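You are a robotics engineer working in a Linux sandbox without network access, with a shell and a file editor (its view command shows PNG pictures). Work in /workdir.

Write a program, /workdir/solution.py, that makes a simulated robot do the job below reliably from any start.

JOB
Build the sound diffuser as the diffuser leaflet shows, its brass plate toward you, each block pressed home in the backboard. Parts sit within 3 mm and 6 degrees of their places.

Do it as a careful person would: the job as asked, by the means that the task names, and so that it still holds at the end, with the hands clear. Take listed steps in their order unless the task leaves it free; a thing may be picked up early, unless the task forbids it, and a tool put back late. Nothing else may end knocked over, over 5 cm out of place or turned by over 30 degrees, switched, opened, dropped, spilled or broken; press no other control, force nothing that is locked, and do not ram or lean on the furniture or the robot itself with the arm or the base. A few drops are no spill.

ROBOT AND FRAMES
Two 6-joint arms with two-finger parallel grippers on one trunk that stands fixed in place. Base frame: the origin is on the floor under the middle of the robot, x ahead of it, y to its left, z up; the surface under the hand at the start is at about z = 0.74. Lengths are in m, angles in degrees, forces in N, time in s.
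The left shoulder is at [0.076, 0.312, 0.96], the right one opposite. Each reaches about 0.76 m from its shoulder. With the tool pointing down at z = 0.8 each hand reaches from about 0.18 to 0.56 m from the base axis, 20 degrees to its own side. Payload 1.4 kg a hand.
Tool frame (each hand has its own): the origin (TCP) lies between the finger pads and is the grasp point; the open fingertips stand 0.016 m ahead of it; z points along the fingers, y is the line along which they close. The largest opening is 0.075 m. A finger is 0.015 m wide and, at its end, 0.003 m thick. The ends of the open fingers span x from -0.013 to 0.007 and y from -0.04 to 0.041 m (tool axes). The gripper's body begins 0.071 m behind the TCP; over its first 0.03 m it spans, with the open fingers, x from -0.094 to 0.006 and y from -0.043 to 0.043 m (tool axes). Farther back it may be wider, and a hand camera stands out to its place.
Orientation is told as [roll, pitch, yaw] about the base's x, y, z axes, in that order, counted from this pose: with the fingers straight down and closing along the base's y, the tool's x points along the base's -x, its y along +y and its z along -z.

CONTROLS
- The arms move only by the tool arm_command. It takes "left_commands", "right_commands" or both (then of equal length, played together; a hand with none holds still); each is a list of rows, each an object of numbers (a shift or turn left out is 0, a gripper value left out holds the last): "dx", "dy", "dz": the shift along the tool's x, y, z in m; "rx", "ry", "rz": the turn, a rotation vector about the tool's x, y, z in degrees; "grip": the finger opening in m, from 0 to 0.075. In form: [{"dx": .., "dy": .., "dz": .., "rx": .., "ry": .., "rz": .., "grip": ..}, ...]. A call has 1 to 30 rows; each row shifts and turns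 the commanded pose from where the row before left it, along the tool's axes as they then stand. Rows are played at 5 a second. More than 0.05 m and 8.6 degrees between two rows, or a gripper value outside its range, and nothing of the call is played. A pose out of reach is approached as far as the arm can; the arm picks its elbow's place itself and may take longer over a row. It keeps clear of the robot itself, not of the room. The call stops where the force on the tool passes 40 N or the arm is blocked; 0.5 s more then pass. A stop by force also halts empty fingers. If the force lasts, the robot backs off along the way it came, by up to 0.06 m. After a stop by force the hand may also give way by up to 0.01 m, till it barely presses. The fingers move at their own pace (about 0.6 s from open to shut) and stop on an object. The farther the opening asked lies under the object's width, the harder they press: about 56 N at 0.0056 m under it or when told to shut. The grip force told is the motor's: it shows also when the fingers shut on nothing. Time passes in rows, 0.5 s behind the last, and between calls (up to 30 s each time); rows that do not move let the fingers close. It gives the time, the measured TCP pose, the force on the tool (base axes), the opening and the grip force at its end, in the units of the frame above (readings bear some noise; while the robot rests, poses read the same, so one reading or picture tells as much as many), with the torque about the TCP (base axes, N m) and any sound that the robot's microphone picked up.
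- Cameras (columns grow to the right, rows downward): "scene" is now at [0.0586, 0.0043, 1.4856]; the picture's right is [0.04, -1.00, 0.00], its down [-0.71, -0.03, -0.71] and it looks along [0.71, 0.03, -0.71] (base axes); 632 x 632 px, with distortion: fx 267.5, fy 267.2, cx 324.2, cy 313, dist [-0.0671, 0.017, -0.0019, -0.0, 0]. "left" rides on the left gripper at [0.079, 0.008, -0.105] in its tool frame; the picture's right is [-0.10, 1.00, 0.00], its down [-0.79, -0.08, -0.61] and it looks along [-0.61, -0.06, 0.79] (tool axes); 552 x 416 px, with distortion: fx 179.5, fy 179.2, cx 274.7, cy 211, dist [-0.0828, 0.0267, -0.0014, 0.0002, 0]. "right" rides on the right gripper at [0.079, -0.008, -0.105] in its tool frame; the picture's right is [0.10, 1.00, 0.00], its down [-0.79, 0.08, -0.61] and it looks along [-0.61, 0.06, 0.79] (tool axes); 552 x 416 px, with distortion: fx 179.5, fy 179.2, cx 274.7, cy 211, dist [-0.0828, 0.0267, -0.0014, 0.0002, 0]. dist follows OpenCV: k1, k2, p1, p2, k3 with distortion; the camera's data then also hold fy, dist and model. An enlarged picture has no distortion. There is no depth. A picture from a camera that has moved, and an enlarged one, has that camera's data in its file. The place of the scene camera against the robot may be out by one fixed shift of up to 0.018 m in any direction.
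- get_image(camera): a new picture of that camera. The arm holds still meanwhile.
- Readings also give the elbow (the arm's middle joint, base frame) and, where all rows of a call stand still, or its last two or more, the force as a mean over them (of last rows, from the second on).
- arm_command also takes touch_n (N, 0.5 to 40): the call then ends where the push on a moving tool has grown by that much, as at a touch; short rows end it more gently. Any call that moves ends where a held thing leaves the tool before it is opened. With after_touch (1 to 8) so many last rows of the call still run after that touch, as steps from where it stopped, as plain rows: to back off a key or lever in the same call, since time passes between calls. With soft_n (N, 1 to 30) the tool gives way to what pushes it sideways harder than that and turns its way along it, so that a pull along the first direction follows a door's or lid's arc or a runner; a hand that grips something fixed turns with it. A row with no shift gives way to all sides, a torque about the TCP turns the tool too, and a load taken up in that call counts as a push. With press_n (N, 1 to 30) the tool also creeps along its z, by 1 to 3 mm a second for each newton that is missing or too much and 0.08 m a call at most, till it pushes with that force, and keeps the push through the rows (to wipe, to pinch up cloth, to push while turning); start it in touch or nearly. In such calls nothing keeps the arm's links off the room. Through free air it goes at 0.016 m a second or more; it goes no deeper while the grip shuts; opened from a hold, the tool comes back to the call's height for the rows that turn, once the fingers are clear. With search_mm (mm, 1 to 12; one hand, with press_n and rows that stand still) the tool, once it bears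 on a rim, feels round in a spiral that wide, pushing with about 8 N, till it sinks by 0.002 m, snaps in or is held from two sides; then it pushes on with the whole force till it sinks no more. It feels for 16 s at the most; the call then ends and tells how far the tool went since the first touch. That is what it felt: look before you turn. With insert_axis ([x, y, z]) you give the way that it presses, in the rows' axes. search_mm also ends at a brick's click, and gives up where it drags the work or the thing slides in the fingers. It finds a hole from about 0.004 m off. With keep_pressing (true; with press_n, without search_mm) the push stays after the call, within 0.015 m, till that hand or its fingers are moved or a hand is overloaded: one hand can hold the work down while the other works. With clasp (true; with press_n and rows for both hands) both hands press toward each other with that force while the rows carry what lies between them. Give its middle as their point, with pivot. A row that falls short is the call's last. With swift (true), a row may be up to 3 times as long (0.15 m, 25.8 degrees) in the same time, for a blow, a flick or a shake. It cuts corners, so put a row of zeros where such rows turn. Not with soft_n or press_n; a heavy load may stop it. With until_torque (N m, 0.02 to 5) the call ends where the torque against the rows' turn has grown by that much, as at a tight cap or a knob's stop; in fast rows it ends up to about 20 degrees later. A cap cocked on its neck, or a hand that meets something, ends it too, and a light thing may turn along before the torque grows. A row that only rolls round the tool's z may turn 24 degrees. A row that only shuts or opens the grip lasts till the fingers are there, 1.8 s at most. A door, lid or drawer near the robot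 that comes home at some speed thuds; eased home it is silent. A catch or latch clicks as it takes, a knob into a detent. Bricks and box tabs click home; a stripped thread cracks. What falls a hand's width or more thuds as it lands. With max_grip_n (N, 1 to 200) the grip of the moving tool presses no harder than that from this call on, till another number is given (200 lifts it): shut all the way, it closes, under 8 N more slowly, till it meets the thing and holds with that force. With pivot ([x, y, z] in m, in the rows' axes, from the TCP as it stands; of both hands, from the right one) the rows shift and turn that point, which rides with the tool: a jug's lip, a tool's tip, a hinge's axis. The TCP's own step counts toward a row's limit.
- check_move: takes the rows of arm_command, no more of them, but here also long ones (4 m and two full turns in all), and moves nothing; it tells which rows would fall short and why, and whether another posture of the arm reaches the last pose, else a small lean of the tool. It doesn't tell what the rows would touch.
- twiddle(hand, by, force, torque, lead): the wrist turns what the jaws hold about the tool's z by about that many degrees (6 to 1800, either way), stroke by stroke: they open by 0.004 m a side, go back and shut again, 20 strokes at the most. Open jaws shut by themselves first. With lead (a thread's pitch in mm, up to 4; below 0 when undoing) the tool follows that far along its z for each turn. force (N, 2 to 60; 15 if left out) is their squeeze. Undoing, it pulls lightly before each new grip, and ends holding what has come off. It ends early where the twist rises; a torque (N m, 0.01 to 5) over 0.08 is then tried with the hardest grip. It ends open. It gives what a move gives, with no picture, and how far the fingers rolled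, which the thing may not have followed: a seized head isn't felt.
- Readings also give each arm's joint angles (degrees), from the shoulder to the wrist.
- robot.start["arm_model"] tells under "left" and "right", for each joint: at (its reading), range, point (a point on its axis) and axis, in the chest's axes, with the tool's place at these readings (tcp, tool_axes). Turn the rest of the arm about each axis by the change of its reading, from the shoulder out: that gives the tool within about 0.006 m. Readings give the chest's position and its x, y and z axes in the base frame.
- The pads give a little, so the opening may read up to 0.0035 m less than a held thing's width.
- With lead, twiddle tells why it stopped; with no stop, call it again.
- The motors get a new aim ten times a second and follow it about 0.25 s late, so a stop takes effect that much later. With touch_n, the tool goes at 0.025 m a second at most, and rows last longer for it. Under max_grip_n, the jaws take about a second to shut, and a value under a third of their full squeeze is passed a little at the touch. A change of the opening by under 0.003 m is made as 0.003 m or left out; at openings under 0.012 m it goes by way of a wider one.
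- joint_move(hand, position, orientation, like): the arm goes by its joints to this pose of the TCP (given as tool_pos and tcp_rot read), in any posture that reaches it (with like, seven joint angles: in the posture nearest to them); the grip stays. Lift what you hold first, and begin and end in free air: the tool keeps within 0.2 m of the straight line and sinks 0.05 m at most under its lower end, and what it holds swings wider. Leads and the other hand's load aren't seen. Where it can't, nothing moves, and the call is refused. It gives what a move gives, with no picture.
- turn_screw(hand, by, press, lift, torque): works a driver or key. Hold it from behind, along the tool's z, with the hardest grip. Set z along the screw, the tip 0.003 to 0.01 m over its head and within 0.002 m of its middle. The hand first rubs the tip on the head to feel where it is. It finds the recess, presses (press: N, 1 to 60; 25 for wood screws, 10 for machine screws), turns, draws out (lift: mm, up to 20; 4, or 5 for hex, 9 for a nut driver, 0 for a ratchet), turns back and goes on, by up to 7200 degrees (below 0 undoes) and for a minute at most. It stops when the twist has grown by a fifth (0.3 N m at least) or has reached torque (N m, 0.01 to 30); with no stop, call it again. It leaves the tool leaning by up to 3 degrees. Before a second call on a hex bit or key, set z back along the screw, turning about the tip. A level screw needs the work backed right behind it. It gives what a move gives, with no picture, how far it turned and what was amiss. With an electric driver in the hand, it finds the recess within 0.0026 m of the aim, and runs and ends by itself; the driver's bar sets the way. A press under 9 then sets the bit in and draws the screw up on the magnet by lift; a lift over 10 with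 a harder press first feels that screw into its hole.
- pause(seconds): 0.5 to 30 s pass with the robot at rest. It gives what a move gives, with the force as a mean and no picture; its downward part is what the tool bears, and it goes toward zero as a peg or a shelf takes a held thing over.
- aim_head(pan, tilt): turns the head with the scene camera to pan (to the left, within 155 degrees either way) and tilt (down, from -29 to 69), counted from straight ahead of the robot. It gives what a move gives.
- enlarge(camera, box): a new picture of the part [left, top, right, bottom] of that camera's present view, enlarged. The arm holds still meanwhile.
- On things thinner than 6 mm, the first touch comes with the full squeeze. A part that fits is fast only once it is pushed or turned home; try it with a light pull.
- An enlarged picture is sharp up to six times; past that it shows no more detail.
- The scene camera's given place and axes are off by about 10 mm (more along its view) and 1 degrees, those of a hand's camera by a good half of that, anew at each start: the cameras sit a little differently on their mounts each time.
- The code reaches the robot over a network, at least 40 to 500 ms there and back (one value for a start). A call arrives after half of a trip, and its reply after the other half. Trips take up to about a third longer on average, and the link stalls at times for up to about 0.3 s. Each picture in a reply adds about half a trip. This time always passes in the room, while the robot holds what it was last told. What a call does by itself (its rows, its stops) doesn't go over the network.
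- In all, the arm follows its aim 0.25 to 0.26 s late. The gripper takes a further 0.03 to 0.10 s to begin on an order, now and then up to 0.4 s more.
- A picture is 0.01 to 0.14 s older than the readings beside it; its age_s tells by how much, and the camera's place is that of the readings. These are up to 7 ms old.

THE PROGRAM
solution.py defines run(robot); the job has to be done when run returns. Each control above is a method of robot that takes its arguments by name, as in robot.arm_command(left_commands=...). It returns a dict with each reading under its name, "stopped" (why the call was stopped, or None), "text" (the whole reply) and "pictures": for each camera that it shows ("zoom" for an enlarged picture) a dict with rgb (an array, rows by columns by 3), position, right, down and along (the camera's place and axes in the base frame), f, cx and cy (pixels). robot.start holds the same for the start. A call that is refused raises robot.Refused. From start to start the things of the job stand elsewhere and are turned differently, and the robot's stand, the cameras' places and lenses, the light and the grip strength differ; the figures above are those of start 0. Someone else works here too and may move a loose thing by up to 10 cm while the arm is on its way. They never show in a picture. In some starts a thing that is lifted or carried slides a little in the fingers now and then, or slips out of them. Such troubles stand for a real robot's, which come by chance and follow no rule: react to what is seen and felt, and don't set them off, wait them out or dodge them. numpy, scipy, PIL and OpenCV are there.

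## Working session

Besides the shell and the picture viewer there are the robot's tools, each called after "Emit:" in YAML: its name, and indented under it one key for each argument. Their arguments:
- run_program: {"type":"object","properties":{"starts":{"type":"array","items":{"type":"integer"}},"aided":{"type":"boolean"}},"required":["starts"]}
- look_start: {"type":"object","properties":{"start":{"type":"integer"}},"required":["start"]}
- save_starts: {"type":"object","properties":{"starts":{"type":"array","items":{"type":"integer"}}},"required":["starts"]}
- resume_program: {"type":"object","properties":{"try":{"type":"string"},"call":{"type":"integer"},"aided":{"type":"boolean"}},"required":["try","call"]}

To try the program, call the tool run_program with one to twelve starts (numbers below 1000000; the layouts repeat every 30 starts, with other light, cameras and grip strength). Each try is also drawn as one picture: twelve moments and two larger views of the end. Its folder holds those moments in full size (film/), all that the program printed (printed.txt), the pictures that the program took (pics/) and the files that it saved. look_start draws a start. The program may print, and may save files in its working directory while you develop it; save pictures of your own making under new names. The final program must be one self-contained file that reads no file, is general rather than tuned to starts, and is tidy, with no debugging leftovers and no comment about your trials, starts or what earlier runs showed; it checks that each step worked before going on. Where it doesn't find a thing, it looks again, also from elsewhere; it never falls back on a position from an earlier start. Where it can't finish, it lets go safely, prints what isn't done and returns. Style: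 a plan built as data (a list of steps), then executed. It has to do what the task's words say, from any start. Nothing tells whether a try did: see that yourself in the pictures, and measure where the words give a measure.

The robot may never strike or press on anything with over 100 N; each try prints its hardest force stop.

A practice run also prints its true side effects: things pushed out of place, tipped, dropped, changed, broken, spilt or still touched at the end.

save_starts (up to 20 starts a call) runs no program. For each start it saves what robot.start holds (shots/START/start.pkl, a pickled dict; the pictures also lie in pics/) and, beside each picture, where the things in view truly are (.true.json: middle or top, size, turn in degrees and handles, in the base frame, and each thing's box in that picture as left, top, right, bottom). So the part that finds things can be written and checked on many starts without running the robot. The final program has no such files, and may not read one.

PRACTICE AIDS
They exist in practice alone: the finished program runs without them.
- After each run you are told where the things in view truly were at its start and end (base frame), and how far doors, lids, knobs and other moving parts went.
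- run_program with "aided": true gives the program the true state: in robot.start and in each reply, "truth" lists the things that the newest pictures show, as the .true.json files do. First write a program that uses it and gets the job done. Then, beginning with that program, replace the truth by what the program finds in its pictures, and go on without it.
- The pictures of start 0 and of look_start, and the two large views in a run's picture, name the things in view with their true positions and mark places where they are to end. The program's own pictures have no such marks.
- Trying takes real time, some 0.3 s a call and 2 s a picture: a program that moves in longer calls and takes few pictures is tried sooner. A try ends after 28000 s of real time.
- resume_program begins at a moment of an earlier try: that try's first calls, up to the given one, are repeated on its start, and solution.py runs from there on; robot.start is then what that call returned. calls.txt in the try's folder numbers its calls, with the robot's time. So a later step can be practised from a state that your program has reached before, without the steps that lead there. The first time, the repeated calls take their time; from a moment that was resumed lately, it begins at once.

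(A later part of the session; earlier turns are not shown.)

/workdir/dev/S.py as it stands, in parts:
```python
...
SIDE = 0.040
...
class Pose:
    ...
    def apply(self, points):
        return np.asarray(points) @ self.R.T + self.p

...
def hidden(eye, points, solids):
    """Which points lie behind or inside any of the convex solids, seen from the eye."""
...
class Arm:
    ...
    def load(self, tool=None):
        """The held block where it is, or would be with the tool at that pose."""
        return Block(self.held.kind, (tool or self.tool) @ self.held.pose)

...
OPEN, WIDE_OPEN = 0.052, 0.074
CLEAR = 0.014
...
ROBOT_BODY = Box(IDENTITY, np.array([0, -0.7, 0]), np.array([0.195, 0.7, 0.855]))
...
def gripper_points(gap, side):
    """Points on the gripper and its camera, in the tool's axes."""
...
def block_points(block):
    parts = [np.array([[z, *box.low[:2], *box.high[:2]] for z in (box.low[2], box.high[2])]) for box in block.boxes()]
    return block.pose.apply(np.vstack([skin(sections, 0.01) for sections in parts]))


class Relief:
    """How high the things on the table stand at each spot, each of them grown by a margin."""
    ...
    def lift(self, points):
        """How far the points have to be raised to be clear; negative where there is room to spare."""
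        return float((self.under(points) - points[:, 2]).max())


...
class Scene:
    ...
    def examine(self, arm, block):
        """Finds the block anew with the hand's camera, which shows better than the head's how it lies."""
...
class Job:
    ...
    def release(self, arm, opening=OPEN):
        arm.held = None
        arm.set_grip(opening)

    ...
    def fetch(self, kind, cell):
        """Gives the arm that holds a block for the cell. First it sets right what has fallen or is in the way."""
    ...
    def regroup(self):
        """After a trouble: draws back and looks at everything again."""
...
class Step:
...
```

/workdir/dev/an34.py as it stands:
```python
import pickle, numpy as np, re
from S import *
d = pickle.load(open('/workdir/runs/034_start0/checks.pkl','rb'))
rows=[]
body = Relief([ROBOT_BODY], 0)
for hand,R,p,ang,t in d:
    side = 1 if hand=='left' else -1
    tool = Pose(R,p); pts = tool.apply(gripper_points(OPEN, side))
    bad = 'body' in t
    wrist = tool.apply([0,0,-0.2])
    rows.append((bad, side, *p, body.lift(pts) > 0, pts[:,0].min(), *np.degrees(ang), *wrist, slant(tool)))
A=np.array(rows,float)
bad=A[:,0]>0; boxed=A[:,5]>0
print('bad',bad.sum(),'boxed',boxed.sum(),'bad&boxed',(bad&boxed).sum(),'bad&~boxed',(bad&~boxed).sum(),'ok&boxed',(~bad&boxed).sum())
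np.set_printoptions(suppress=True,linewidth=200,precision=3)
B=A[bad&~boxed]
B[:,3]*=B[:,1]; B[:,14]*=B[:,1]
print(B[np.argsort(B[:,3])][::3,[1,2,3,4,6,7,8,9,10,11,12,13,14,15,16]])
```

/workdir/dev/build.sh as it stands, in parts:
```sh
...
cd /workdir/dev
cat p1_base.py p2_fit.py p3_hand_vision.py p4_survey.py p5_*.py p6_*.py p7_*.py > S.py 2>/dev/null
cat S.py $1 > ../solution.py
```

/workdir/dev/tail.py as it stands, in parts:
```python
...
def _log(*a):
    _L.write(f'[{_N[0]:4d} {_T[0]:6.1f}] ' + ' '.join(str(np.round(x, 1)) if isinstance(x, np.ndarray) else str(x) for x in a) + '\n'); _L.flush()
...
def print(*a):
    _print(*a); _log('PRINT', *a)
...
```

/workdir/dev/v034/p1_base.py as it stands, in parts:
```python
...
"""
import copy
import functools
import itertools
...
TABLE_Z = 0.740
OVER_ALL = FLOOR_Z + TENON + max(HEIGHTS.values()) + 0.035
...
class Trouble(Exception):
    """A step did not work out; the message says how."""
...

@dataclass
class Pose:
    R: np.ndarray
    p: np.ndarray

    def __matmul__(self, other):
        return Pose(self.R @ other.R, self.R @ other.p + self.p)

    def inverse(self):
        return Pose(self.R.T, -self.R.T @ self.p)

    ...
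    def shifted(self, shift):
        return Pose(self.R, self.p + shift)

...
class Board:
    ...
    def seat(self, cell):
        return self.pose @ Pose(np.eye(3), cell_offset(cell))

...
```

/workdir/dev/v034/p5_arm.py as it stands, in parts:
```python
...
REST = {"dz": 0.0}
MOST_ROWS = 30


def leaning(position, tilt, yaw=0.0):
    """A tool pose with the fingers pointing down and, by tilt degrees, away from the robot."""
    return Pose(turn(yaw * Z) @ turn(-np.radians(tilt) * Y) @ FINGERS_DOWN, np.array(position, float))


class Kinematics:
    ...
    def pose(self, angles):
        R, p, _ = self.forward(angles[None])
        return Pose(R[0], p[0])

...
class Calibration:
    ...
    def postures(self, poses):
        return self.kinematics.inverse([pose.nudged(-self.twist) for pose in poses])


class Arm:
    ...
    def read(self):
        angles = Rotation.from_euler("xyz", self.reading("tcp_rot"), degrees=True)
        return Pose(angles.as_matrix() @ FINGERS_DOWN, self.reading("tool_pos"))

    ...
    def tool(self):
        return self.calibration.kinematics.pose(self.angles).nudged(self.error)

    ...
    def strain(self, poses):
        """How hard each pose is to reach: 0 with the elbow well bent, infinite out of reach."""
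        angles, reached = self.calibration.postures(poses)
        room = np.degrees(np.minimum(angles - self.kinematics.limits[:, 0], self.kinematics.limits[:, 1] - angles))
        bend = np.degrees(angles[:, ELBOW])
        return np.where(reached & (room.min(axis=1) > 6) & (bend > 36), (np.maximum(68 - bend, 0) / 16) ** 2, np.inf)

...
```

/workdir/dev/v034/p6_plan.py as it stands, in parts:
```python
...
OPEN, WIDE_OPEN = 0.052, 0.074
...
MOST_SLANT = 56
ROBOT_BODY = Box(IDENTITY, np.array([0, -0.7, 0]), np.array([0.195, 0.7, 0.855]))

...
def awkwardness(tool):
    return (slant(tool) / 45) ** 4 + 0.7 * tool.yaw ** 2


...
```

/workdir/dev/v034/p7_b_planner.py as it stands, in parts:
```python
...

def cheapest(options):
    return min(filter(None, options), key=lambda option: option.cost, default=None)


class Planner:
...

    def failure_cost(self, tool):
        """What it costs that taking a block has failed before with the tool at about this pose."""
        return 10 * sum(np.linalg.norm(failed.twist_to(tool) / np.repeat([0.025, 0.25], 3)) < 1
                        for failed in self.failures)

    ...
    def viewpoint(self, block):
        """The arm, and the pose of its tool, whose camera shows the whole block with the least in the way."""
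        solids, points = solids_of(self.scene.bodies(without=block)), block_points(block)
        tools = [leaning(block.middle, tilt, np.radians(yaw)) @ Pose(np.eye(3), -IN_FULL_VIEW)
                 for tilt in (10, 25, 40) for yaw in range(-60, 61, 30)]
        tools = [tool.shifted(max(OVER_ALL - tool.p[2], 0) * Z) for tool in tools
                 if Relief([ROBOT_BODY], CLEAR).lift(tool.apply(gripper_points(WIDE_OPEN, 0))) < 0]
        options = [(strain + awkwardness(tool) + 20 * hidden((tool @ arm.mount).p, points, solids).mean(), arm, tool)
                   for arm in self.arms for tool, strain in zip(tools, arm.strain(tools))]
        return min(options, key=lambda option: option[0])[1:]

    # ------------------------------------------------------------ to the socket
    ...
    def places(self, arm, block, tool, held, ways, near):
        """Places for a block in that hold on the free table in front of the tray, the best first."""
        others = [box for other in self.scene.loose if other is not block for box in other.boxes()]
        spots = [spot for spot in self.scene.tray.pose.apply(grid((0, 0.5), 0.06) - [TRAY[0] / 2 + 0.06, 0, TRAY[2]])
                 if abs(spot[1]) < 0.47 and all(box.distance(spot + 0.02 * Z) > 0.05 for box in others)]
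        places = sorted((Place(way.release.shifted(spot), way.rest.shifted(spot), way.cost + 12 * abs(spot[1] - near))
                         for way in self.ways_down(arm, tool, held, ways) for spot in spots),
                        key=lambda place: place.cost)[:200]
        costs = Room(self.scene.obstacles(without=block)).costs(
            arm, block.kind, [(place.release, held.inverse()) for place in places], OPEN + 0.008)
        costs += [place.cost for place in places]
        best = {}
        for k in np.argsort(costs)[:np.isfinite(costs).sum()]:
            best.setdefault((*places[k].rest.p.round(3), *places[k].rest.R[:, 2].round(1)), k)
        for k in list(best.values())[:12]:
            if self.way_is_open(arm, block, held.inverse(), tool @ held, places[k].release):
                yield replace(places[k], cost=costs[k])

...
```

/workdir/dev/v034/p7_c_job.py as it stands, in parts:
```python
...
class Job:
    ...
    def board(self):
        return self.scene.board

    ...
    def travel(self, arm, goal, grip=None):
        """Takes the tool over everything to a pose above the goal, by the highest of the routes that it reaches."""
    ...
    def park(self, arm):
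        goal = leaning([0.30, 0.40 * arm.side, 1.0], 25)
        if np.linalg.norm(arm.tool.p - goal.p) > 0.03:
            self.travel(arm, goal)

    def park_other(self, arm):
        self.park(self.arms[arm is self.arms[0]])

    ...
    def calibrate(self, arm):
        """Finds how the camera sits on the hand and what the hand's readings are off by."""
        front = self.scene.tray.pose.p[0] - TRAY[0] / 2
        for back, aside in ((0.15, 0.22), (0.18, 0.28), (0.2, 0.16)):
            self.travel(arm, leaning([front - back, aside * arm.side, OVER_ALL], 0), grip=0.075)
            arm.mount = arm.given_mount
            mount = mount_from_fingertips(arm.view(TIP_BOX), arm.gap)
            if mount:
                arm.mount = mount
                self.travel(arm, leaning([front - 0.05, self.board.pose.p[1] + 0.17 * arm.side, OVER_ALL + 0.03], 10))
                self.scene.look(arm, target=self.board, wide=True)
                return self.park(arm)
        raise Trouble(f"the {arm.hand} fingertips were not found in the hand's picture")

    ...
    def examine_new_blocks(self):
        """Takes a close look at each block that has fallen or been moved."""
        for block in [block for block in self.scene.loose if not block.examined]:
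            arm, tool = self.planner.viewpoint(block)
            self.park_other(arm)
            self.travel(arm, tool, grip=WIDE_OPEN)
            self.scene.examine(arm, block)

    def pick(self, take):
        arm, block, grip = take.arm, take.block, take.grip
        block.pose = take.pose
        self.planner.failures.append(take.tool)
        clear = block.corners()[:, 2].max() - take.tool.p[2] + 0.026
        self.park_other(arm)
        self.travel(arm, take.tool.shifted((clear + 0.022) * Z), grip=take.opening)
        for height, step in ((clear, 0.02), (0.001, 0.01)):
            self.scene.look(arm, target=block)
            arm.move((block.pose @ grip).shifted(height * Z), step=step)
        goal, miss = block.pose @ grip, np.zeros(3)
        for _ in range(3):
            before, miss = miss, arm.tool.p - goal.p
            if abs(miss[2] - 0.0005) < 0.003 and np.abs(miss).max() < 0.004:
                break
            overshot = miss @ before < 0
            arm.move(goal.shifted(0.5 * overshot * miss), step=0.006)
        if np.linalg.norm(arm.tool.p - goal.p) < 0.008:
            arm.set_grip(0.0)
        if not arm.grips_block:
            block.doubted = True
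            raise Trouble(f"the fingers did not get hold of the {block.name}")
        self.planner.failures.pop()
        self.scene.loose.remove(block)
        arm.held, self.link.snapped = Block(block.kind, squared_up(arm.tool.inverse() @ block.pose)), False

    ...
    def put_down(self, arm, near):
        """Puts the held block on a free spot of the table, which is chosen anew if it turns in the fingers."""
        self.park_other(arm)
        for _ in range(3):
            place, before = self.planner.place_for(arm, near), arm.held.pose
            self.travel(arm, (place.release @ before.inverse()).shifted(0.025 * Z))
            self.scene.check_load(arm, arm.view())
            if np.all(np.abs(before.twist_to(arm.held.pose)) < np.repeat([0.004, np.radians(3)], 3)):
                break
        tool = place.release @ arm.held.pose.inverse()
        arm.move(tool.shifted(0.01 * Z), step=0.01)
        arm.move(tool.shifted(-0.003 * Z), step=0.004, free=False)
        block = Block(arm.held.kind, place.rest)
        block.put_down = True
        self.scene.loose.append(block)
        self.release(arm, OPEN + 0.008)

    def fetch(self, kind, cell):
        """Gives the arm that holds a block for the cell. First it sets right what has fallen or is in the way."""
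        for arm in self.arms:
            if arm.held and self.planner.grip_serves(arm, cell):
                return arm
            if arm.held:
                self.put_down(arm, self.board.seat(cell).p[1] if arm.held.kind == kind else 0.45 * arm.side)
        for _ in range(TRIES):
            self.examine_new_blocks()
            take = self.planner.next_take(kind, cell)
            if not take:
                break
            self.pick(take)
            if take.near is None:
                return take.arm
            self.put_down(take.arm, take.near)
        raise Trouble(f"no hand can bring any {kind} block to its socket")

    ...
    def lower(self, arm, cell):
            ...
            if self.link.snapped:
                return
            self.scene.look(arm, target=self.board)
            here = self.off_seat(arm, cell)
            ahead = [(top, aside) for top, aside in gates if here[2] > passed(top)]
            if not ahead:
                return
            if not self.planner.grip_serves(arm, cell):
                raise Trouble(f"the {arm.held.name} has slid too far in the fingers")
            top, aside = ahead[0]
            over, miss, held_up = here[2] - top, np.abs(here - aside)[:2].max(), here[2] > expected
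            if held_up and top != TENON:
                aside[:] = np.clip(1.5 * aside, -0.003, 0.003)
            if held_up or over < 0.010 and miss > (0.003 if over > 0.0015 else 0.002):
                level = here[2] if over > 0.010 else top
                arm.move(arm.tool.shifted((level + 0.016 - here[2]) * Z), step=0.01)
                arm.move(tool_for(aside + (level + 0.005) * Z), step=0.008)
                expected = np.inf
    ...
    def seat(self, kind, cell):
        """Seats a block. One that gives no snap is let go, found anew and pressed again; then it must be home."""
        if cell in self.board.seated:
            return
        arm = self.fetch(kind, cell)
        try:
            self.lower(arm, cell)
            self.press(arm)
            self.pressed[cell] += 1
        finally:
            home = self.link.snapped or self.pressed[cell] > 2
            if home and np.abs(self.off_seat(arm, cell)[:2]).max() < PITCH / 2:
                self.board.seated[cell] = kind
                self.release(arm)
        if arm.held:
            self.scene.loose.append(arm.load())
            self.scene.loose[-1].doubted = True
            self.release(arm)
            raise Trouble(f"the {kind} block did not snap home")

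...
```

```bash
cd /workdir/dev; export OMP_NUM_THREADS=1 OPENBLAS_NUM_THREADS=1
cat >> an34.py <<'E'
print()
U=A[~boxed]; ub=U[:,0]>0
wr = np.hypot(U[:,13]-0.076, U[:,14]*U[:,1]-0.312)
for lim in (120,125,130,135,140,145,150):
    m=U[:,9]>lim
    print('bend>',lim,'bad caught',(m&ub).sum(),'of',ub.sum(),'ok lost',(m&~ub).sum(),'of',(~ub).sum())
for lim in (0.08,0.1,0.12,0.14,0.16):
    m=wr<lim
    print('wrist<',lim,'bad caught',(m&ub).sum(),'of',ub.sum(),'ok lost',(m&~ub).sum(),'of',(~ub).sum())
for lim in (0.08,0.1,0.12,0.14,0.16):
    m=U[:,6]<lim
    print('xmin<',lim,'bad caught',(m&ub).sum(),'of',ub.sum(),'ok lost',(m&~ub).sum(),'of',(~ub).sum())
B=U[ub]; print(np.sort(B[:,6]))
E
python3 an34.py | tail -22; sed -n 1,400p /workdir/runs/033_start56/log.txt | grep -v "  look\|  move" | head -80
```

```text
 [  1.      0.232   0.377   0.9     0.079 -28.834 -55.325 160.457  31.653  88.23   13.534   0.11    0.317   1.046  43.247]
 [  1.      0.188   0.433   0.9     0.105 -24.132 -41.322 154.56   37.518 121.528  28.231   0.155   0.304   1.049  41.952]]

bend> 120 bad caught 39 of 39 ok lost 431 of 897
bend> 125 bad caught 39 of 39 ok lost 341 of 897
bend> 130 bad caught 39 of 39 ok lost 273 of 897
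bend> 135 bad caught 37 of 39 ok lost 197 of 897
bend> 140 bad caught 30 of 39 ok lost 119 of 897
bend> 145 bad caught 23 of 39 ok lost 71 of 897
bend> 150 bad caught 16 of 39 ok lost 33 of 897
wrist< 0.08 bad caught 16 of 39 ok lost 7 of 897
wrist< 0.1 bad caught 23 of 39 ok lost 10 of 897
wrist< 0.12 bad caught 25 of 39 ok lost 27 of 897
wrist< 0.14 bad caught 30 of 39 ok lost 66 of 897
wrist< 0.16 bad caught 34 of 39 ok lost 109 of 897
xmin< 0.08 bad caught 27 of 39 ok lost 68 of 897
xmin< 0.1 bad caught 34 of 39 ok lost 108 of 897
xmin< 0.12 bad caught 39 of 39 ok lost 179 of 897
xmin< 0.14 bad caught 39 of 39 ok lost 260 of 897
xmin< 0.16 bad caught 39 of 39 ok lost 369 of 897
[-0.011 -0.006  0.003  0.005  0.02   0.021  0.026  0.031  0.033  0.037  0.04   0.041  0.041  0.044  0.046  0.057  0.061  0.062  0.063  0.07   0.074  0.074  0.076  0.078  0.079  0.08   0.08   0.081
  0.087  0.089  0.094  0.095  0.099  0.1    0.105  0.105  0.114  0.117  0.118]
[   7    4.3]  find_loose 6.1s [('t', 453, -306, 762, -4), ('e', 539, 206, 762, 4), ('e', 618, 204, 762, 1), ('t', 533, -307, 762, 81), ('m', 458, 132, 762, 8), ('m', 534, -231, 762, -3), ('e', 513, -382, 762, 5), ('s', 538, 131, 762, 3), ('t', 613, -307, 762, -4), ('m', 613, -231, 762, -7), ('s', 618, 131, 762, -2), ('t', 520, 281, 762, 3), ('s', 454, -231, 762, -2), ('s', 459, 207, 762, -1)]
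[   7    4.3] survey 8.2s board [525.5 -50.5 772. ] -0.6 [('t', 453, -306, 762, -4), ('e', 539, 206, 762, 4), ('e', 618, 204, 762, 1), ('t', 533, -307, 762, 81), ('m', 458, 132, 762, 8), ('m', 534, -231, 762, -3), ('e', 513, -382, 762, 5), ('s', 538, 131, 762, 3), ('t', 613, -307, 762, -4), ('m', 613, -231, 762, -7), ('s', 618, 131, 762, -2), ('t', 520, 281, 762, 3), ('s', 454, -231, 762, -2), ('s', 459, 207, 762, -1)] lacking {}
[   7    4.3] calibrate
[  12   20.7] calibrate
[  17   27.1] search_by_hand
[  17   27.1] choose ('short', (0, 1)) 0.2s left ('s', 618, 129, 762, -2) yaw -2 slant 35 z [0.57, -0.02, -0.82] tib [-5.  0. 23.] open 0.052 cost 4.7 near None
[  17   27.1] pick
[  23   36.1]   grip 0.0 0.039 53.1 F [-0.5  0.2  3. ]
[  23   36.1] lower
[  30   43.8] press
[  31   47.5]    !! arm_command ['heard: snap'] 
[  31   47.5]   push 4 [ 0.4 -0.3 -4. ] F [-2.8  3.   5. ] T [-4.8 -4.9 -0.8] held off [-0.9  1.2 -0.7] rot [-0.1  0.7  0.2] tcp-in-block [-3.2  0.3 25.5]
[  32   48.5]   push 1 [0. 0. 0.] F [-2.9  3.1 -0.7] T [-5.5 -3.7 -1.4] held off [0.5 2.  1.7] rot [-0.1  0.4  0.4] tcp-in-block [-3.2  0.3 25.5]
[  33   49.3]   grip 0.052 0.0523 0.0 F [-2.5  1.9 -0.3]
[  33   49.3] choose ('short', (1, 3)) 0.2s left ('s', 458, 206, 762, -2) yaw -2 slant 40 z [0.64, -0.02, -0.77] tib [-5.  0. 23.] open 0.052 cost 4.5 near None
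[  33   49.3] pick
[  40   58.8]   grip 0.0 0.039 53.6 F [-1.2 -0.6  1.8]
[  40   58.8] lower
[  43   64.0]     LOAD 0.82 tib change [ 2.8  0.4 10.9] [ 0.3 -1.7 -0.6]
[  43   64.0] PRINT Seat the short block of row 2, column 4: the short block has slid too far in the fingers
[  43   64.0] regroup
[  46   71.8] survey 0.2s board [525.6 -50.5 772. ] -0.7 [('t', 453, -305, 762, -5), ('e', 538, 205, 762, 3), ('e', 618, 204, 762, 2), ('t', 533, -306, 762, 81), ('m', 458, 130, 762, 6), ('m', 534, -231, 762, -2), ('e', 513, -382, 762, 5), ('s', 538, 129, 762, 1), ('t', 613, -307, 762, -5), ('m', 615, -232, 762, -8), ('t', 519, 280, 762, 0), ('s', 454, -230, 762, -1)] lacking {}
[  46   71.8] search_by_hand
[  46   71.8] put_down
[  46   71.8] place_for 0.1s ('s', 367, -107, 752, 0) yaw -0 slant 38 z [0.62, 0.01, -0.79] cost 0.7
[  47   74.9]    !! arm_command ['heard: thud'] stopped in row 9: the held thing left the tool; the commande
[  47   74.9] PRINT Seat the short block of row 2, column 4: the short block has slipped out of the left hand
[  47   74.9] regroup
[  48   75.9]   grip 0.052 0.0519 0.1 F [-1.   0.4  0.5]
[  52   77.7]  find_loose 3.4s []
[  54   77.7]  find_loose 3.5s [('s', 'FALLEN', [206, 282, 760], [-1.0, 0.03, -0.0])]
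[  54   77.7] survey 7.3s board [525.6 -50.5 772. ] -0.6 [('t', 453, -305, 762, -5), ('e', 538, 205, 762, 3), ('e', 618, 204, 762, 2), ('t', 533, -306, 762, 81), ('m', 458, 130, 762, 6), ('m', 534, -231, 762, -2), ('e', 513, -382, 762, 5), ('s', 538, 129, 762, 1), ('t', 613, -307, 762, -5), ('m', 615, -232, 762, -8), ('t', 519, 280, 762, 0), ('s', 454, -230, 762, -1), ('s', 'FALLEN', [206, 282, 760], [-1.0, 0.03, -0.0])] lacking {}
[  54   77.7] search_by_hand
[  55   87.0]    !! OUT OF REACH left hand out of reach, approached as far as the arm can: row 4 (row 4: the arm would meet the robot's body; short by 0.022 m and 2.0 degrees)
[  55   87.0] PRINT Seat the short block of row 2, column 4: the left arm was sent out of reach
[  55   87.0] regroup
[  57   88.5] survey 0.2s board [525.6 -50.4 772. ] -0.6 [('t', 453, -305, 762, -5), ('e', 538, 205, 762, 3), ('e', 618, 204, 762, 2), ('t', 533, -306, 762, 81), ('m', 458, 130, 762, 6), ('m', 534, -231, 762, -2), ('e', 513, -382, 762, 5), ('s', 538, 129, 762, 1), ('t', 613, -307, 762, -5), ('m', 615, -232, 762, -8), ('t', 519, 280, 762, 0), ('s', 454, -230, 762, -1), ('s', 'FALLEN', [206, 282, 760], [-1.0, 0.03, -0.0])] lacking {}
[  57   88.5] search_by_hand
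[  58   90.5]    !! OUT OF REACH left hand out of reach, approached as far as the arm can: row 5 (row 5: the arm would meet the robot's body; short by 0.031 m and 2.0 degrees)
[  58   90.5] PRINT Seat the short block of row 2, column 4: the left arm was sent out of reach
[  58   90.5] regroup
[  60   92.3] survey 0.2s board [525.6 -50.5 772. ] -0.6 [('t', 453, -305, 762, -5), ('e', 538, 205, 762, 3), ('e', 618, 204, 762, 2), ('t', 533, -306, 762, 81), ('m', 458, 130, 762, 6), ('m', 534, -231, 762, -2), ('e', 513, -382, 762, 5), ('s', 538, 129, 762, 1), ('t', 613, -307, 762, -5), ('m', 615, -232, 762, -8), ('t', 519, 280, 762, 0), ('s', 454, -230, 762, -1), ('s', 'FALLEN', [206, 282, 760], [-1.0, 0.03, -0.0])] lacking {}
[  60   92.3] search_by_hand
[  61   94.3]    !! OUT OF REACH left hand out of reach, approached as far as the arm can: row 5 (row 5: the arm would meet the robot's body; short by 0.028 m and 2.0 degrees)
[  61   94.3] PRINT Seat the short block of row 2, column 4: the left arm was sent out of reach
[  61   94.3] regroup
[  63   95.9] survey 0.2s board [525.6 -50.5 772. ] -0.6 [('t', 453, -305, 762, -5), ('e', 538, 205, 762, 3), ('e', 618, 204, 762, 2), ('t', 533, -306, 762, 81), ('m', 458, 130, 762, 6), ('m', 534, -231, 762, -2), ('e', 513, -382, 762, 5), ('s', 538, 129, 762, 1), ('t', 613, -307, 762, -5), ('m', 615, -232, 762, -8), ('t', 519, 280, 762, 0), ('s', 454, -230, 762, -1), ('s', 'FALLEN', [206, 282, 760], [-1.0, 0.03, -0.0])] lacking {}
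[  63   95.9] search_by_hand
[  64   97.9]    !! OUT OF REACH left hand out of reach, approached as far as the arm can: row 5 (row 5: the arm would meet the robot's body; short by 0.028 m and 2.0 degrees)
[  64   97.9] PRINT Seat the short block of row 2, column 4: the left arm was sent out of reach
[  64   97.9] regroup
[  66   99.5] survey 0.2s board [525.6 -50.5 772. ] -0.6 [('t', 453, -305, 762, -5), ('e', 538, 205, 762, 3), ('e', 618, 204, 762, 2), ('t', 533, -306, 762, 81), ('m', 458, 130, 762, 6), ('m', 534, -231, 762, -2), ('e', 513, -382, 762, 5), ('s', 538, 129, 762, 1), ('t', 613, -307, 762, -5), ('m', 615, -232, 762, -8), ('t', 519, 280, 762, 0), ('s', 454, -230, 762, -1), ('s', 'FALLEN', [206, 282, 760], [-1.0, 0.03, -0.0])] lacking {}
[  66   99.5] search_by_hand
[  67  101.4]    !! OUT OF REACH left hand out of reach, approached as far as the arm can: row 5 (row 5: the arm would meet the robot's body; short by 0.026 m and 2.0 degrees)
[  67  101.4] PRINT Seat the short block of row 2, column 4: the left arm was sent out of reach
[  67  101.4] regroup
[  69  103.0] survey 0.2s board [525.6 -50.5 772. ] -0.6 [('t', 453, -305, 762, -5), ('e', 538, 205, 762, 3), ('e', 618, 204, 762, 2), ('t', 533, -306, 762, 81), ('m', 458, 130, 762, 6), ('m', 534, -231, 762, -2), ('e', 513, -382, 762, 5), ('s', 538, 129, 762, 1), ('t', 613, -307, 762, -5), ('m', 615, -232, 762, -8), ('t', 519, 280, 762, 0), ('s', 454, -230, 762, -1), ('s', 'FALLEN', [206, 282, 760], [-1.0, 0.03, -0.0])] lacking {}
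[  69  103.0] search_by_hand
[  70  105.0]    !! OUT OF REACH left hand out of reach, approached as far as the arm can: row 5 (row 5: the arm would meet the robot's body; short by 0.03 m and 2.0 degrees)
[  70  105.0] PRINT Seat the short block of row 2, column 4: the left arm was sent out of reach
[  70  105.0] regroup
[  72  106.5] survey 0.2s board [525.6 -50.4 772. ] -0.6 [('t', 453, -305, 762, -5), ('e', 538, 205, 762, 3), ('e', 618, 204, 762, 2), ('t', 533, -306, 762, 81), ('m', 458, 130, 762, 6), ('m', 534, -231, 762, -2), ('e', 513, -382, 762, 5), ('s', 538, 129, 762, 1), ('t', 613, -307, 762, -5), ('m', 615, -232, 762, -8), ('t', 519, 280, 762, 0), ('s', 454, -230, 762, -1), ('s', 'FALLEN', [206, 282, 760], [-1.0, 0.03, -0.0])] lacking {}
[  72  106.5] search_by_hand
[  73  108.5]    !! OUT OF REACH left hand out of reach, approached as far as the arm can: row 5 (row 5: the arm would meet the robot's body; short by 0.026 m and 2.0 degrees)
[  73  108.5] PRINT Seat the short block of row 2, column 4: the left arm was sent out of reach
[  73  108.5] regroup
[  75  110.1] survey 0.2s board [525.6 -50.5 772. ] -0.6 [('t', 453, -305, 762, -5), ('e', 538, 205, 762, 3), ('e', 618, 204, 762, 2), ('t', 533, -306, 762, 81), ('m', 458, 130, 762, 6), ('m', 534, -231, 762, -2), ('e', 513, -382, 762, 5), ('s', 538, 129, 762, 1), ('t', 613, -307, 762, -5), ('m', 615, -232, 762, -8), ('t', 519, 280, 762, 0), ('s', 454, -230, 762, -1), ('s', 'FALLEN', [206, 282, 760], [-1.0, 0.03, -0.0])] lacking {}
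[  75  110.1] search_by_hand
[  76  112.0]    !! OUT OF REACH left hand out of reach, approached as far as the arm can: row 5 (row 5: the arm would meet the robot's body; short by 0.028 m and 2.0 degrees)
[  76  112.0] PRINT Seat the short block of row 2, column 4: the left arm was sent out of reach
[  76  112.0] regroup
[  78  113.6] survey 0.2s board [525.6 -50.5 772. ] -0.6 [('t', 453, -305, 762, -5), ('e', 538, 205, 762, 3), ('e', 618, 204, 762, 2), ('t', 533, -306, 762, 81), ('m', 458, 130, 762, 6), ('m', 534, -231, 762, -2), ('e', 513, -382, 762, 5), ('s', 538, 129, 762, 1), ('t', 613, -307, 762, -5), ('m', 615, -232, 762, -8), ('t', 519, 280, 762, 0), ('s', 454, -230, 762, -1), ('s', 'FALLEN', [206, 282, 760], [-1.0, 0.03, -0.0])] lacking {}
[  78  113.6] search_by_hand
[  79  115.6]    !! OUT OF REACH left hand out of reach, approached as far as the arm can: row 5 (row 5: the arm would meet the robot's body; short by 0.027 m and 2.0 degrees)
[  79  115.6] PRINT Seat the short block of row 2, column 4: the left arm was sent out of reach
[  79  115.6] regroup
[  81  117.2] survey 0.3s board [525.6 -50.4 772. ] -0.6 [('t', 453, -305, 762, -5), ('e', 538, 205, 762, 3), ('e', 618, 204, 762, 2), ('t', 533, -306, 762, 81), ('m', 458, 130, 762, 6), ('m', 534, -231, 762, -2), ('e', 513, -382, 762, 5), ('s', 538, 129, 762, 1), ('t', 613, -307, 762, -5), ('m', 615, -232, 762, -8), ('t', 519, 280, 762, 0), ('s', 454, -230, 762, -1), ('s', 'FALLEN', [206, 282, 760], [-1.0, 0.03, -0.0])] lacking {}
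[  81  117.2] search_by_hand
[  82  119.2]    !! OUT OF REACH left hand out of reach, approached as far as the arm can: row 5 (row 5: the arm would meet the robot's body; short by 0.029 m and 2.0 degrees)
[  82  119.2] PRINT Seat the short block of row 2, column 4: the left arm was sent out of reach
```

```bash
cd /workdir/dev; export OMP_NUM_THREADS=1 OPENBLAS_NUM_THREADS=1
cat > an35.py <<'E'
import pickle, numpy as np, re
from S import *
d = pickle.load(open('/workdir/runs/034_start0/checks.pkl','rb'))
# free-space map from OK poses: min x of gripper points by (|y|, z) bins
ys=np.arange(0,0.66,0.04); zs=np.arange(0.74,1.1,0.02)
M=np.full((len(zs),len(ys)),9.0)
for hand,R,p,ang,t in d:
    if t.startswith('every'):
        side = 1 if hand=='left' else -1
        pts = Pose(R,p).apply(gripper_points(OPEN, side))
        iy=np.clip((np.abs(pts[:,1])/0.04).astype(int),0,len(ys)-1); iz=np.clip(((pts[:,2]-0.74)/0.02).astype(int),0,len(zs)-1)
        np.minimum.at(M,(iz,iy),pts[:,0])
print('      ',' '.join(f'{y:4.2f}' for y in ys))
for z,row in zip(zs[::-1],M[::-1]): print(f'{z:5.2f} ',' '.join(f'{int(x*1e3):4d}' if x<1 else '   .' for x in row))
E
python3 an35.py; ls /workdir/runs/033_start56 /workdir/runs/033_start56/film
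```

```text
       0.00 0.04 0.08 0.12 0.16 0.20 0.24 0.28 0.32 0.36 0.40 0.44 0.48 0.52 0.56 0.60 0.64
 1.10    64   58   18   59   86   57   73  122  107   85  109  100   15   20   26  134    .
 1.08    51   45    4    8   16   36   92  126   85   96  110   59   -3   35   16    6  222
 1.06    40   35    7   18   15   26   87   69   64   88   66   16  -13   34   45  -12  221
 1.04    26    8   -6   31   24   39   94   69   59   82    0   31  -32   20  -27  -17  121
 1.02     7  -13    3   45   38   36   42   69   68   45   -6  -14  -17  -42  -12   11  110
 1.00   -17    0   16   33   58   31   48   57   88   25   14  -28  -19  -27   16   45  217
 0.98    -4    9   33   32   55   49   85   82   48   30    3  -36  -28    1   31   68   93
 0.96    12   19   29   24   61   72   86   94   53   31    3  -21    0   25   42   21  102
 0.94    13    6    7   25   62   86  119  121   89   -5    2    6    5   17   21   10   91
 0.92     4   -5    4   60   60  111  124  125    4  -12    9    4    4   25   10    0   30
 0.90     3   -6    5   93  106  113  123  128   88   -8   34   41   73   51   20   30   50
 0.88    81   14   66   92  106  114  120  123   75   44   32   49   52   51   41   50   70
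 0.86    95   85   85  101  108  108  120  132  115   92   77   50   53   61   71   80   90
 0.84    96   95  108  148  108  118  139  159  128  118  106   72   78   69   79  110  203
 0.82   159  160  167  172  153  158  175  171  169  173  123  120  108   76   79  119  246
 0.80   172  173  169  171  175  171  175  184  171  171  129  124  121  131  152  159  248
 0.78   172  173  173  173  181  174  178  174  173  166  132  118  108  159  158  181  237
 0.76   171  180  182  169  196  176  179  168  169  157  128  121  109  145  203  225  238
 0.74   171  185  187  179  195  202  188  167  184  208  188  125  112  150    .    .    .
/workdir/runs/033_start56:
calls.txt
film
film.png
log.txt
looks.pkl
moves.pkl
pics
printed.txt
solution.py

/workdir/runs/033_start56/film:
00_0s.png
01_15s.png
02_21s.png
03_33s.png
04_48s.png
05_59s.png
06_64s.png
07_78s.png
08_92s.png
09_103s.png
10_108s.png
11_121s.png
```

```bash
cd /workdir/dev; python3 - <<'E'
import re
def sub(f, a, b):
    s = open(f).read(); assert s.count(a) == 1, (f, a, s.count(a)); open(f, 'w').write(s.replace(a, b))

sub('p1_base.py', "import copy\n", "import contextlib\nimport copy\n")
# keep the gripper off the shoulders
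sub('p5_arm.py', '''        """How hard each pose is to reach: 0 with the elbow well bent, infinite out of reach."""
        angles, reached = self.calibration.postures(poses)
''', '''        """How hard each pose is to reach: 0 with the elbow well bent, infinite out of reach or at the shoulders."""
        angles, reached = self.calibration.postures(poses)
        points = gripper_points(OPEN, self.side)
        reached &= [pose.p[0] + (points @ pose.R[0]).min() > SHOULDERS_FRONT for pose in poses]
''')
sub('p5_arm.py', "MOST_ROWS = 30\n", "MOST_ROWS = 30\nSHOULDERS_FRONT = 0.12\n")
sub('p6_plan.py', "np.array([0, -0.7, 0]), np.array([0.195, 0.7, 0.855])", "np.array([0, -0.42, 0]), np.array([0.185, 0.42, 0.855])")

sub('p7_b_planner.py', '''def cheapest(options):''', '''@dataclass
class Viewpoint:
    arm: Arm
    tool: Pose
    cost: float


def cheapest(options):''')
sub('p7_b_planner.py', '''    def failure_cost(self, tool):
        """What it costs that taking a block has failed before with the tool at about this pose."""
''', '''    @contextlib.contextmanager
    def attempt(self, tool):
        """Notes the tool's pose as one to be shunned if what is done there ends in trouble."""
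        self.failures.append(tool)
        yield
        self.failures.pop()

    def failure_cost(self, tool):
        """What it costs that an attempt has failed before with the tool at about this pose."""
''')
sub('p7_b_planner.py', '''for tilt in (10, 25, 40) for yaw in range(-60, 61, 30)]''', '''for tilt in (-20, -5, 10, 25, 40) for yaw in range(-60, 61, 30)]''')
sub('p7_b_planner.py', '''        options = [(strain + awkwardness(tool) + 20 * hidden((tool @ arm.mount).p, points, solids).mean(), arm, tool)
                   for arm in self.arms for tool, strain in zip(tools, arm.strain(tools))]
        return min(options, key=lambda option: option[0])[1:]
''', '''        return cheapest(Viewpoint(arm, tool, strain + awkwardness(tool) + 2 * (tool.R[0, 2] < 0) + self.failure_cost(tool)
                                  + 20 * hidden((tool @ arm.mount).p, points, solids).mean())
                        for arm in self.arms for tool, strain in zip(tools, arm.strain(tools)) if np.isfinite(strain))
''')
sub('p7_b_planner.py', '''        costs += [place.cost for place in places]
''', '''        costs += [place.cost + self.failure_cost(place.release @ held.inverse()) for place in places]
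''')

sub('p7_c_job.py', '''        goal = leaning([0.30, 0.40 * arm.side, 1.0], 25)
''', '''        """Takes the hand out of the head's view and the other hand's way; with a block it stays low."""
        goal = leaning([0.30, 0.40 * arm.side, TABLE_Z + 0.05 + arm.held.height if arm.held else 1.0], 25)
''')
sub('p7_c_job.py', '''        for back, aside in ((0.15, 0.22), (0.18, 0.28), (0.2, 0.16)):
            self.travel(arm, leaning([front - back, aside * arm.side, OVER_ALL], 0), grip=0.075)
''', '''        for aside in (0.22, 0.1, 0.42):
            self.travel(arm, leaning([front - 0.15, aside * arm.side, OVER_ALL], 0), grip=0.075)
''')
sub('p7_c_job.py', '''            arm, tool = self.planner.viewpoint(block)
            self.park_other(arm)
            self.travel(arm, tool, grip=WIDE_OPEN)
            self.scene.examine(arm, block)
''', '''            viewpoint = self.planner.viewpoint(block)
            if viewpoint:
                self.park_other(viewpoint.arm)
                with self.planner.attempt(viewpoint.tool):
                    self.travel(viewpoint.arm, viewpoint.tool, grip=WIDE_OPEN)
                    self.scene.examine(viewpoint.arm, block)
''')
sub('p7_c_job.py', '''        self.planner.failures.append(take.tool)
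        clear''', '''        clear''')
sub('p7_c_job.py', '''        self.planner.failures.pop()
        self.scene.loose.remove(block)''', '''        self.scene.loose.remove(block)''')
sub('p7_c_job.py', '''            self.pick(take)
''', '''            with self.planner.attempt(take.tool):
                self.pick(take)
''')
sub('p7_c_job.py', '''            self.travel(arm, (place.release @ before.inverse()).shifted(0.025 * Z))
''', '''            tool = place.release @ before.inverse()
            with self.planner.attempt(tool):
                self.travel(arm, tool.shifted(0.025 * Z))
''')
sub('p7_c_job.py', '''                raise Trouble(f"the {arm.held.name} has slid too far in the fingers")
''', '''                self.put_down(arm, self.board.seat(cell).p[1])
                raise Trouble("the block had slid too far in the fingers and was put down")
''')
sub('p7_c_job.py', '''            home = self.link.snapped or self.pressed[cell] > 2
''', '''            home = arm.held and (self.link.snapped or self.pressed[cell] > 2)
''')
E
./build.sh; awk 'length>120{print FILENAME": "FNR": "length}' p[1-7]*.py; cat x1b.py x2.py
```

```text
p7_b_planner.py: 83: 122

_RNG = [None]; _DROP = {}
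_play = Link.play
def _play2(link, arm, rows, may_stall=False):
    if _RNG[0] is None: _RNG[0] = np.random.default_rng(int(abs(link.robot.start['left_tool_pos'][0]) * 1e4) + 7); _DROP['left'] = 4
    if arm.held and _DROP.get('at') is not None:
        if _DROP['at'] < len(rows):
            rows = [dict(r) for r in rows[:_DROP['at'] + 1]] + [{'dz': 0.0}]; rows[-2]['grip'] = 0.055; _DROP['at'] = None; _DROP['left'] -= 1
            _log('INJECT drop'); link.readings = link.call('arm_command', **{arm.hand + '_commands': rows}); arm.angles = arm.angles_at(arm.read)
            for each in [arm]: each.aim = each.aim0
            for r in rows: arm.aim = arm.aim @ Pose(turn(np.radians([r.get(k, 0) for k in ('rx', 'ry', 'rz')])), np.array([r.get(k, 0) for k in ('dx', 'dy', 'dz')]))
            if link.readings['stopped']:
                for each in link.arms: each.aim = each.read
                arm.aim_checks = np.zeros(6)
            raise Trouble('injected drop')
        _DROP['at'] -= len(rows)
    _play(link, arm, rows, may_stall)
Link.play = _play2
_wrap(Arm, 'move', before=lambda arm, *a, **k: setattr(arm, 'aim0', arm.aim))
_wrap(Scene, 'look', before=lambda *a, **k: _DROP.__setitem__('at', None))
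_wrap(Scene, 'check_load', before=lambda *a, **k: _DROP.__setitem__('at', None))

_PEND = [False]; _FORCE = [0]
def _arm_drop(r, dt, job, take):
    if not take.block.standing: _FORCE[0] = 0
    _DROP['at'] = int(_RNG[0].integers(3, 10)) if _PEND[0] and take.near is None else None
    if _DROP['at'] is not None: _PEND[0] = False; _FORCE[0] = 1
_wrap(Job, 'pick', after=_arm_drop)
_tk = Planner.takes
def _tk2(self, block, near):
    takes = list(_tk(self, block, near))
    rolled = [t for t in takes if abs(t.grip.R[1, 1]) < 0.99 and t.opening < 0.06]
    if _FORCE[0] and not block.standing and not block.put_down and rolled: return rolled
    return takes
Planner.takes = _tk2
_as = assembly
def assembly(job):
    steps = _as(job); out = []
    for k in (0, 4, 8, 11, 12):
        out += [Step('arm', lambda: (_PEND.__setitem__(0, True), _FORCE.__setitem__(0, 0))), steps[k]]
    return out + [steps[-2]]
```

View /workdir/runs/033_start56/film/11_121s.png

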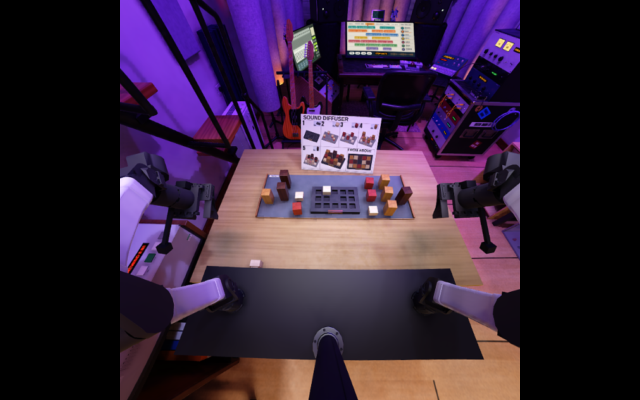

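```bash
cd /workdir/dev; python3 - <<'E'
def sub(f, a, b):
    s = open(f).read(); assert s.count(a) == 1, (f, a, s.count(a)); open(f, 'w').write(s.replace(a, b))
sub('p7_b_planner.py', '''        return cheapest(Viewpoint(arm, tool, strain + awkwardness(tool) + 2 * (tool.R[0, 2] < 0) + self.failure_cost(tool)
                                  + 20 * hidden((tool @ arm.mount).p, points, solids).mean())
                        for arm in self.arms for tool, strain in zip(tools, arm.strain(tools)) if np.isfinite(strain))
''', '''        costs = [awkwardness(tool) + 2 * (tool.R[0, 2] < 0) + self.failure_cost(tool) for tool in tools]
        return cheapest(Viewpoint(arm, tool, cost + 20 * hidden((tool @ arm.mount).p, points, solids).mean())
                        for arm in self.arms for tool, cost in zip(tools, arm.strain(tools) + costs) if cost < np.inf)
''')
E
cat > x3.py <<'E'

_as = assembly
def assembly(job):
    steps = _as(job); out = []
    rng = np.random.default_rng(int(abs(job.link.robot.start['left_tool_pos'][0]) * 1e4) + 7)
    def throw(step):
        arm = job.fetch(*step.arguments)
        for _ in range(200):
            goal = leaning([rng.uniform(0.2, 0.25), rng.uniform(-0.05, 0.45) * arm.side, 0.80], rng.uniform(-25, 10), rng.uniform(-1, 1))
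            pts = goal.apply(np.vstack([gripper_points(SIDE, arm.side), block_points(arm.held)]))
            goal = goal.shifted((TABLE_Z + 0.03 - pts[:, 2].min()) * Z)
            pts = goal.apply(np.vstack([gripper_points(SIDE, arm.side), block_points(arm.held)]))
            if np.isfinite(arm.strain([goal])[0]) and Relief([ROBOT_BODY], CLEAR).lift(pts) < 0: break
        job.travel(arm, goal); _log('INJECT drop at', goal.p * 1e3)
        job.release(arm, 0.06); job.regroup()
    def hold(step):
        arm = job.fetch(*step.arguments); _log('INJECT regroup with block'); job.regroup()
    for k in (0, 1, 3, 6, 11):
        out += [Step('throw', hold if k == 1 else throw, (steps[k],)), steps[k]]
    return out + [steps[-2]]
E
cat tail.py x3.py > e17.py; ./build.sh e17.py; awk 'length>120{print FILENAME": "FNR": "length}' p[1-7]*.py; python3 -c "import sys; sys.path.insert(0,'/workdir'); import solution"
```

```text
(no output)
```

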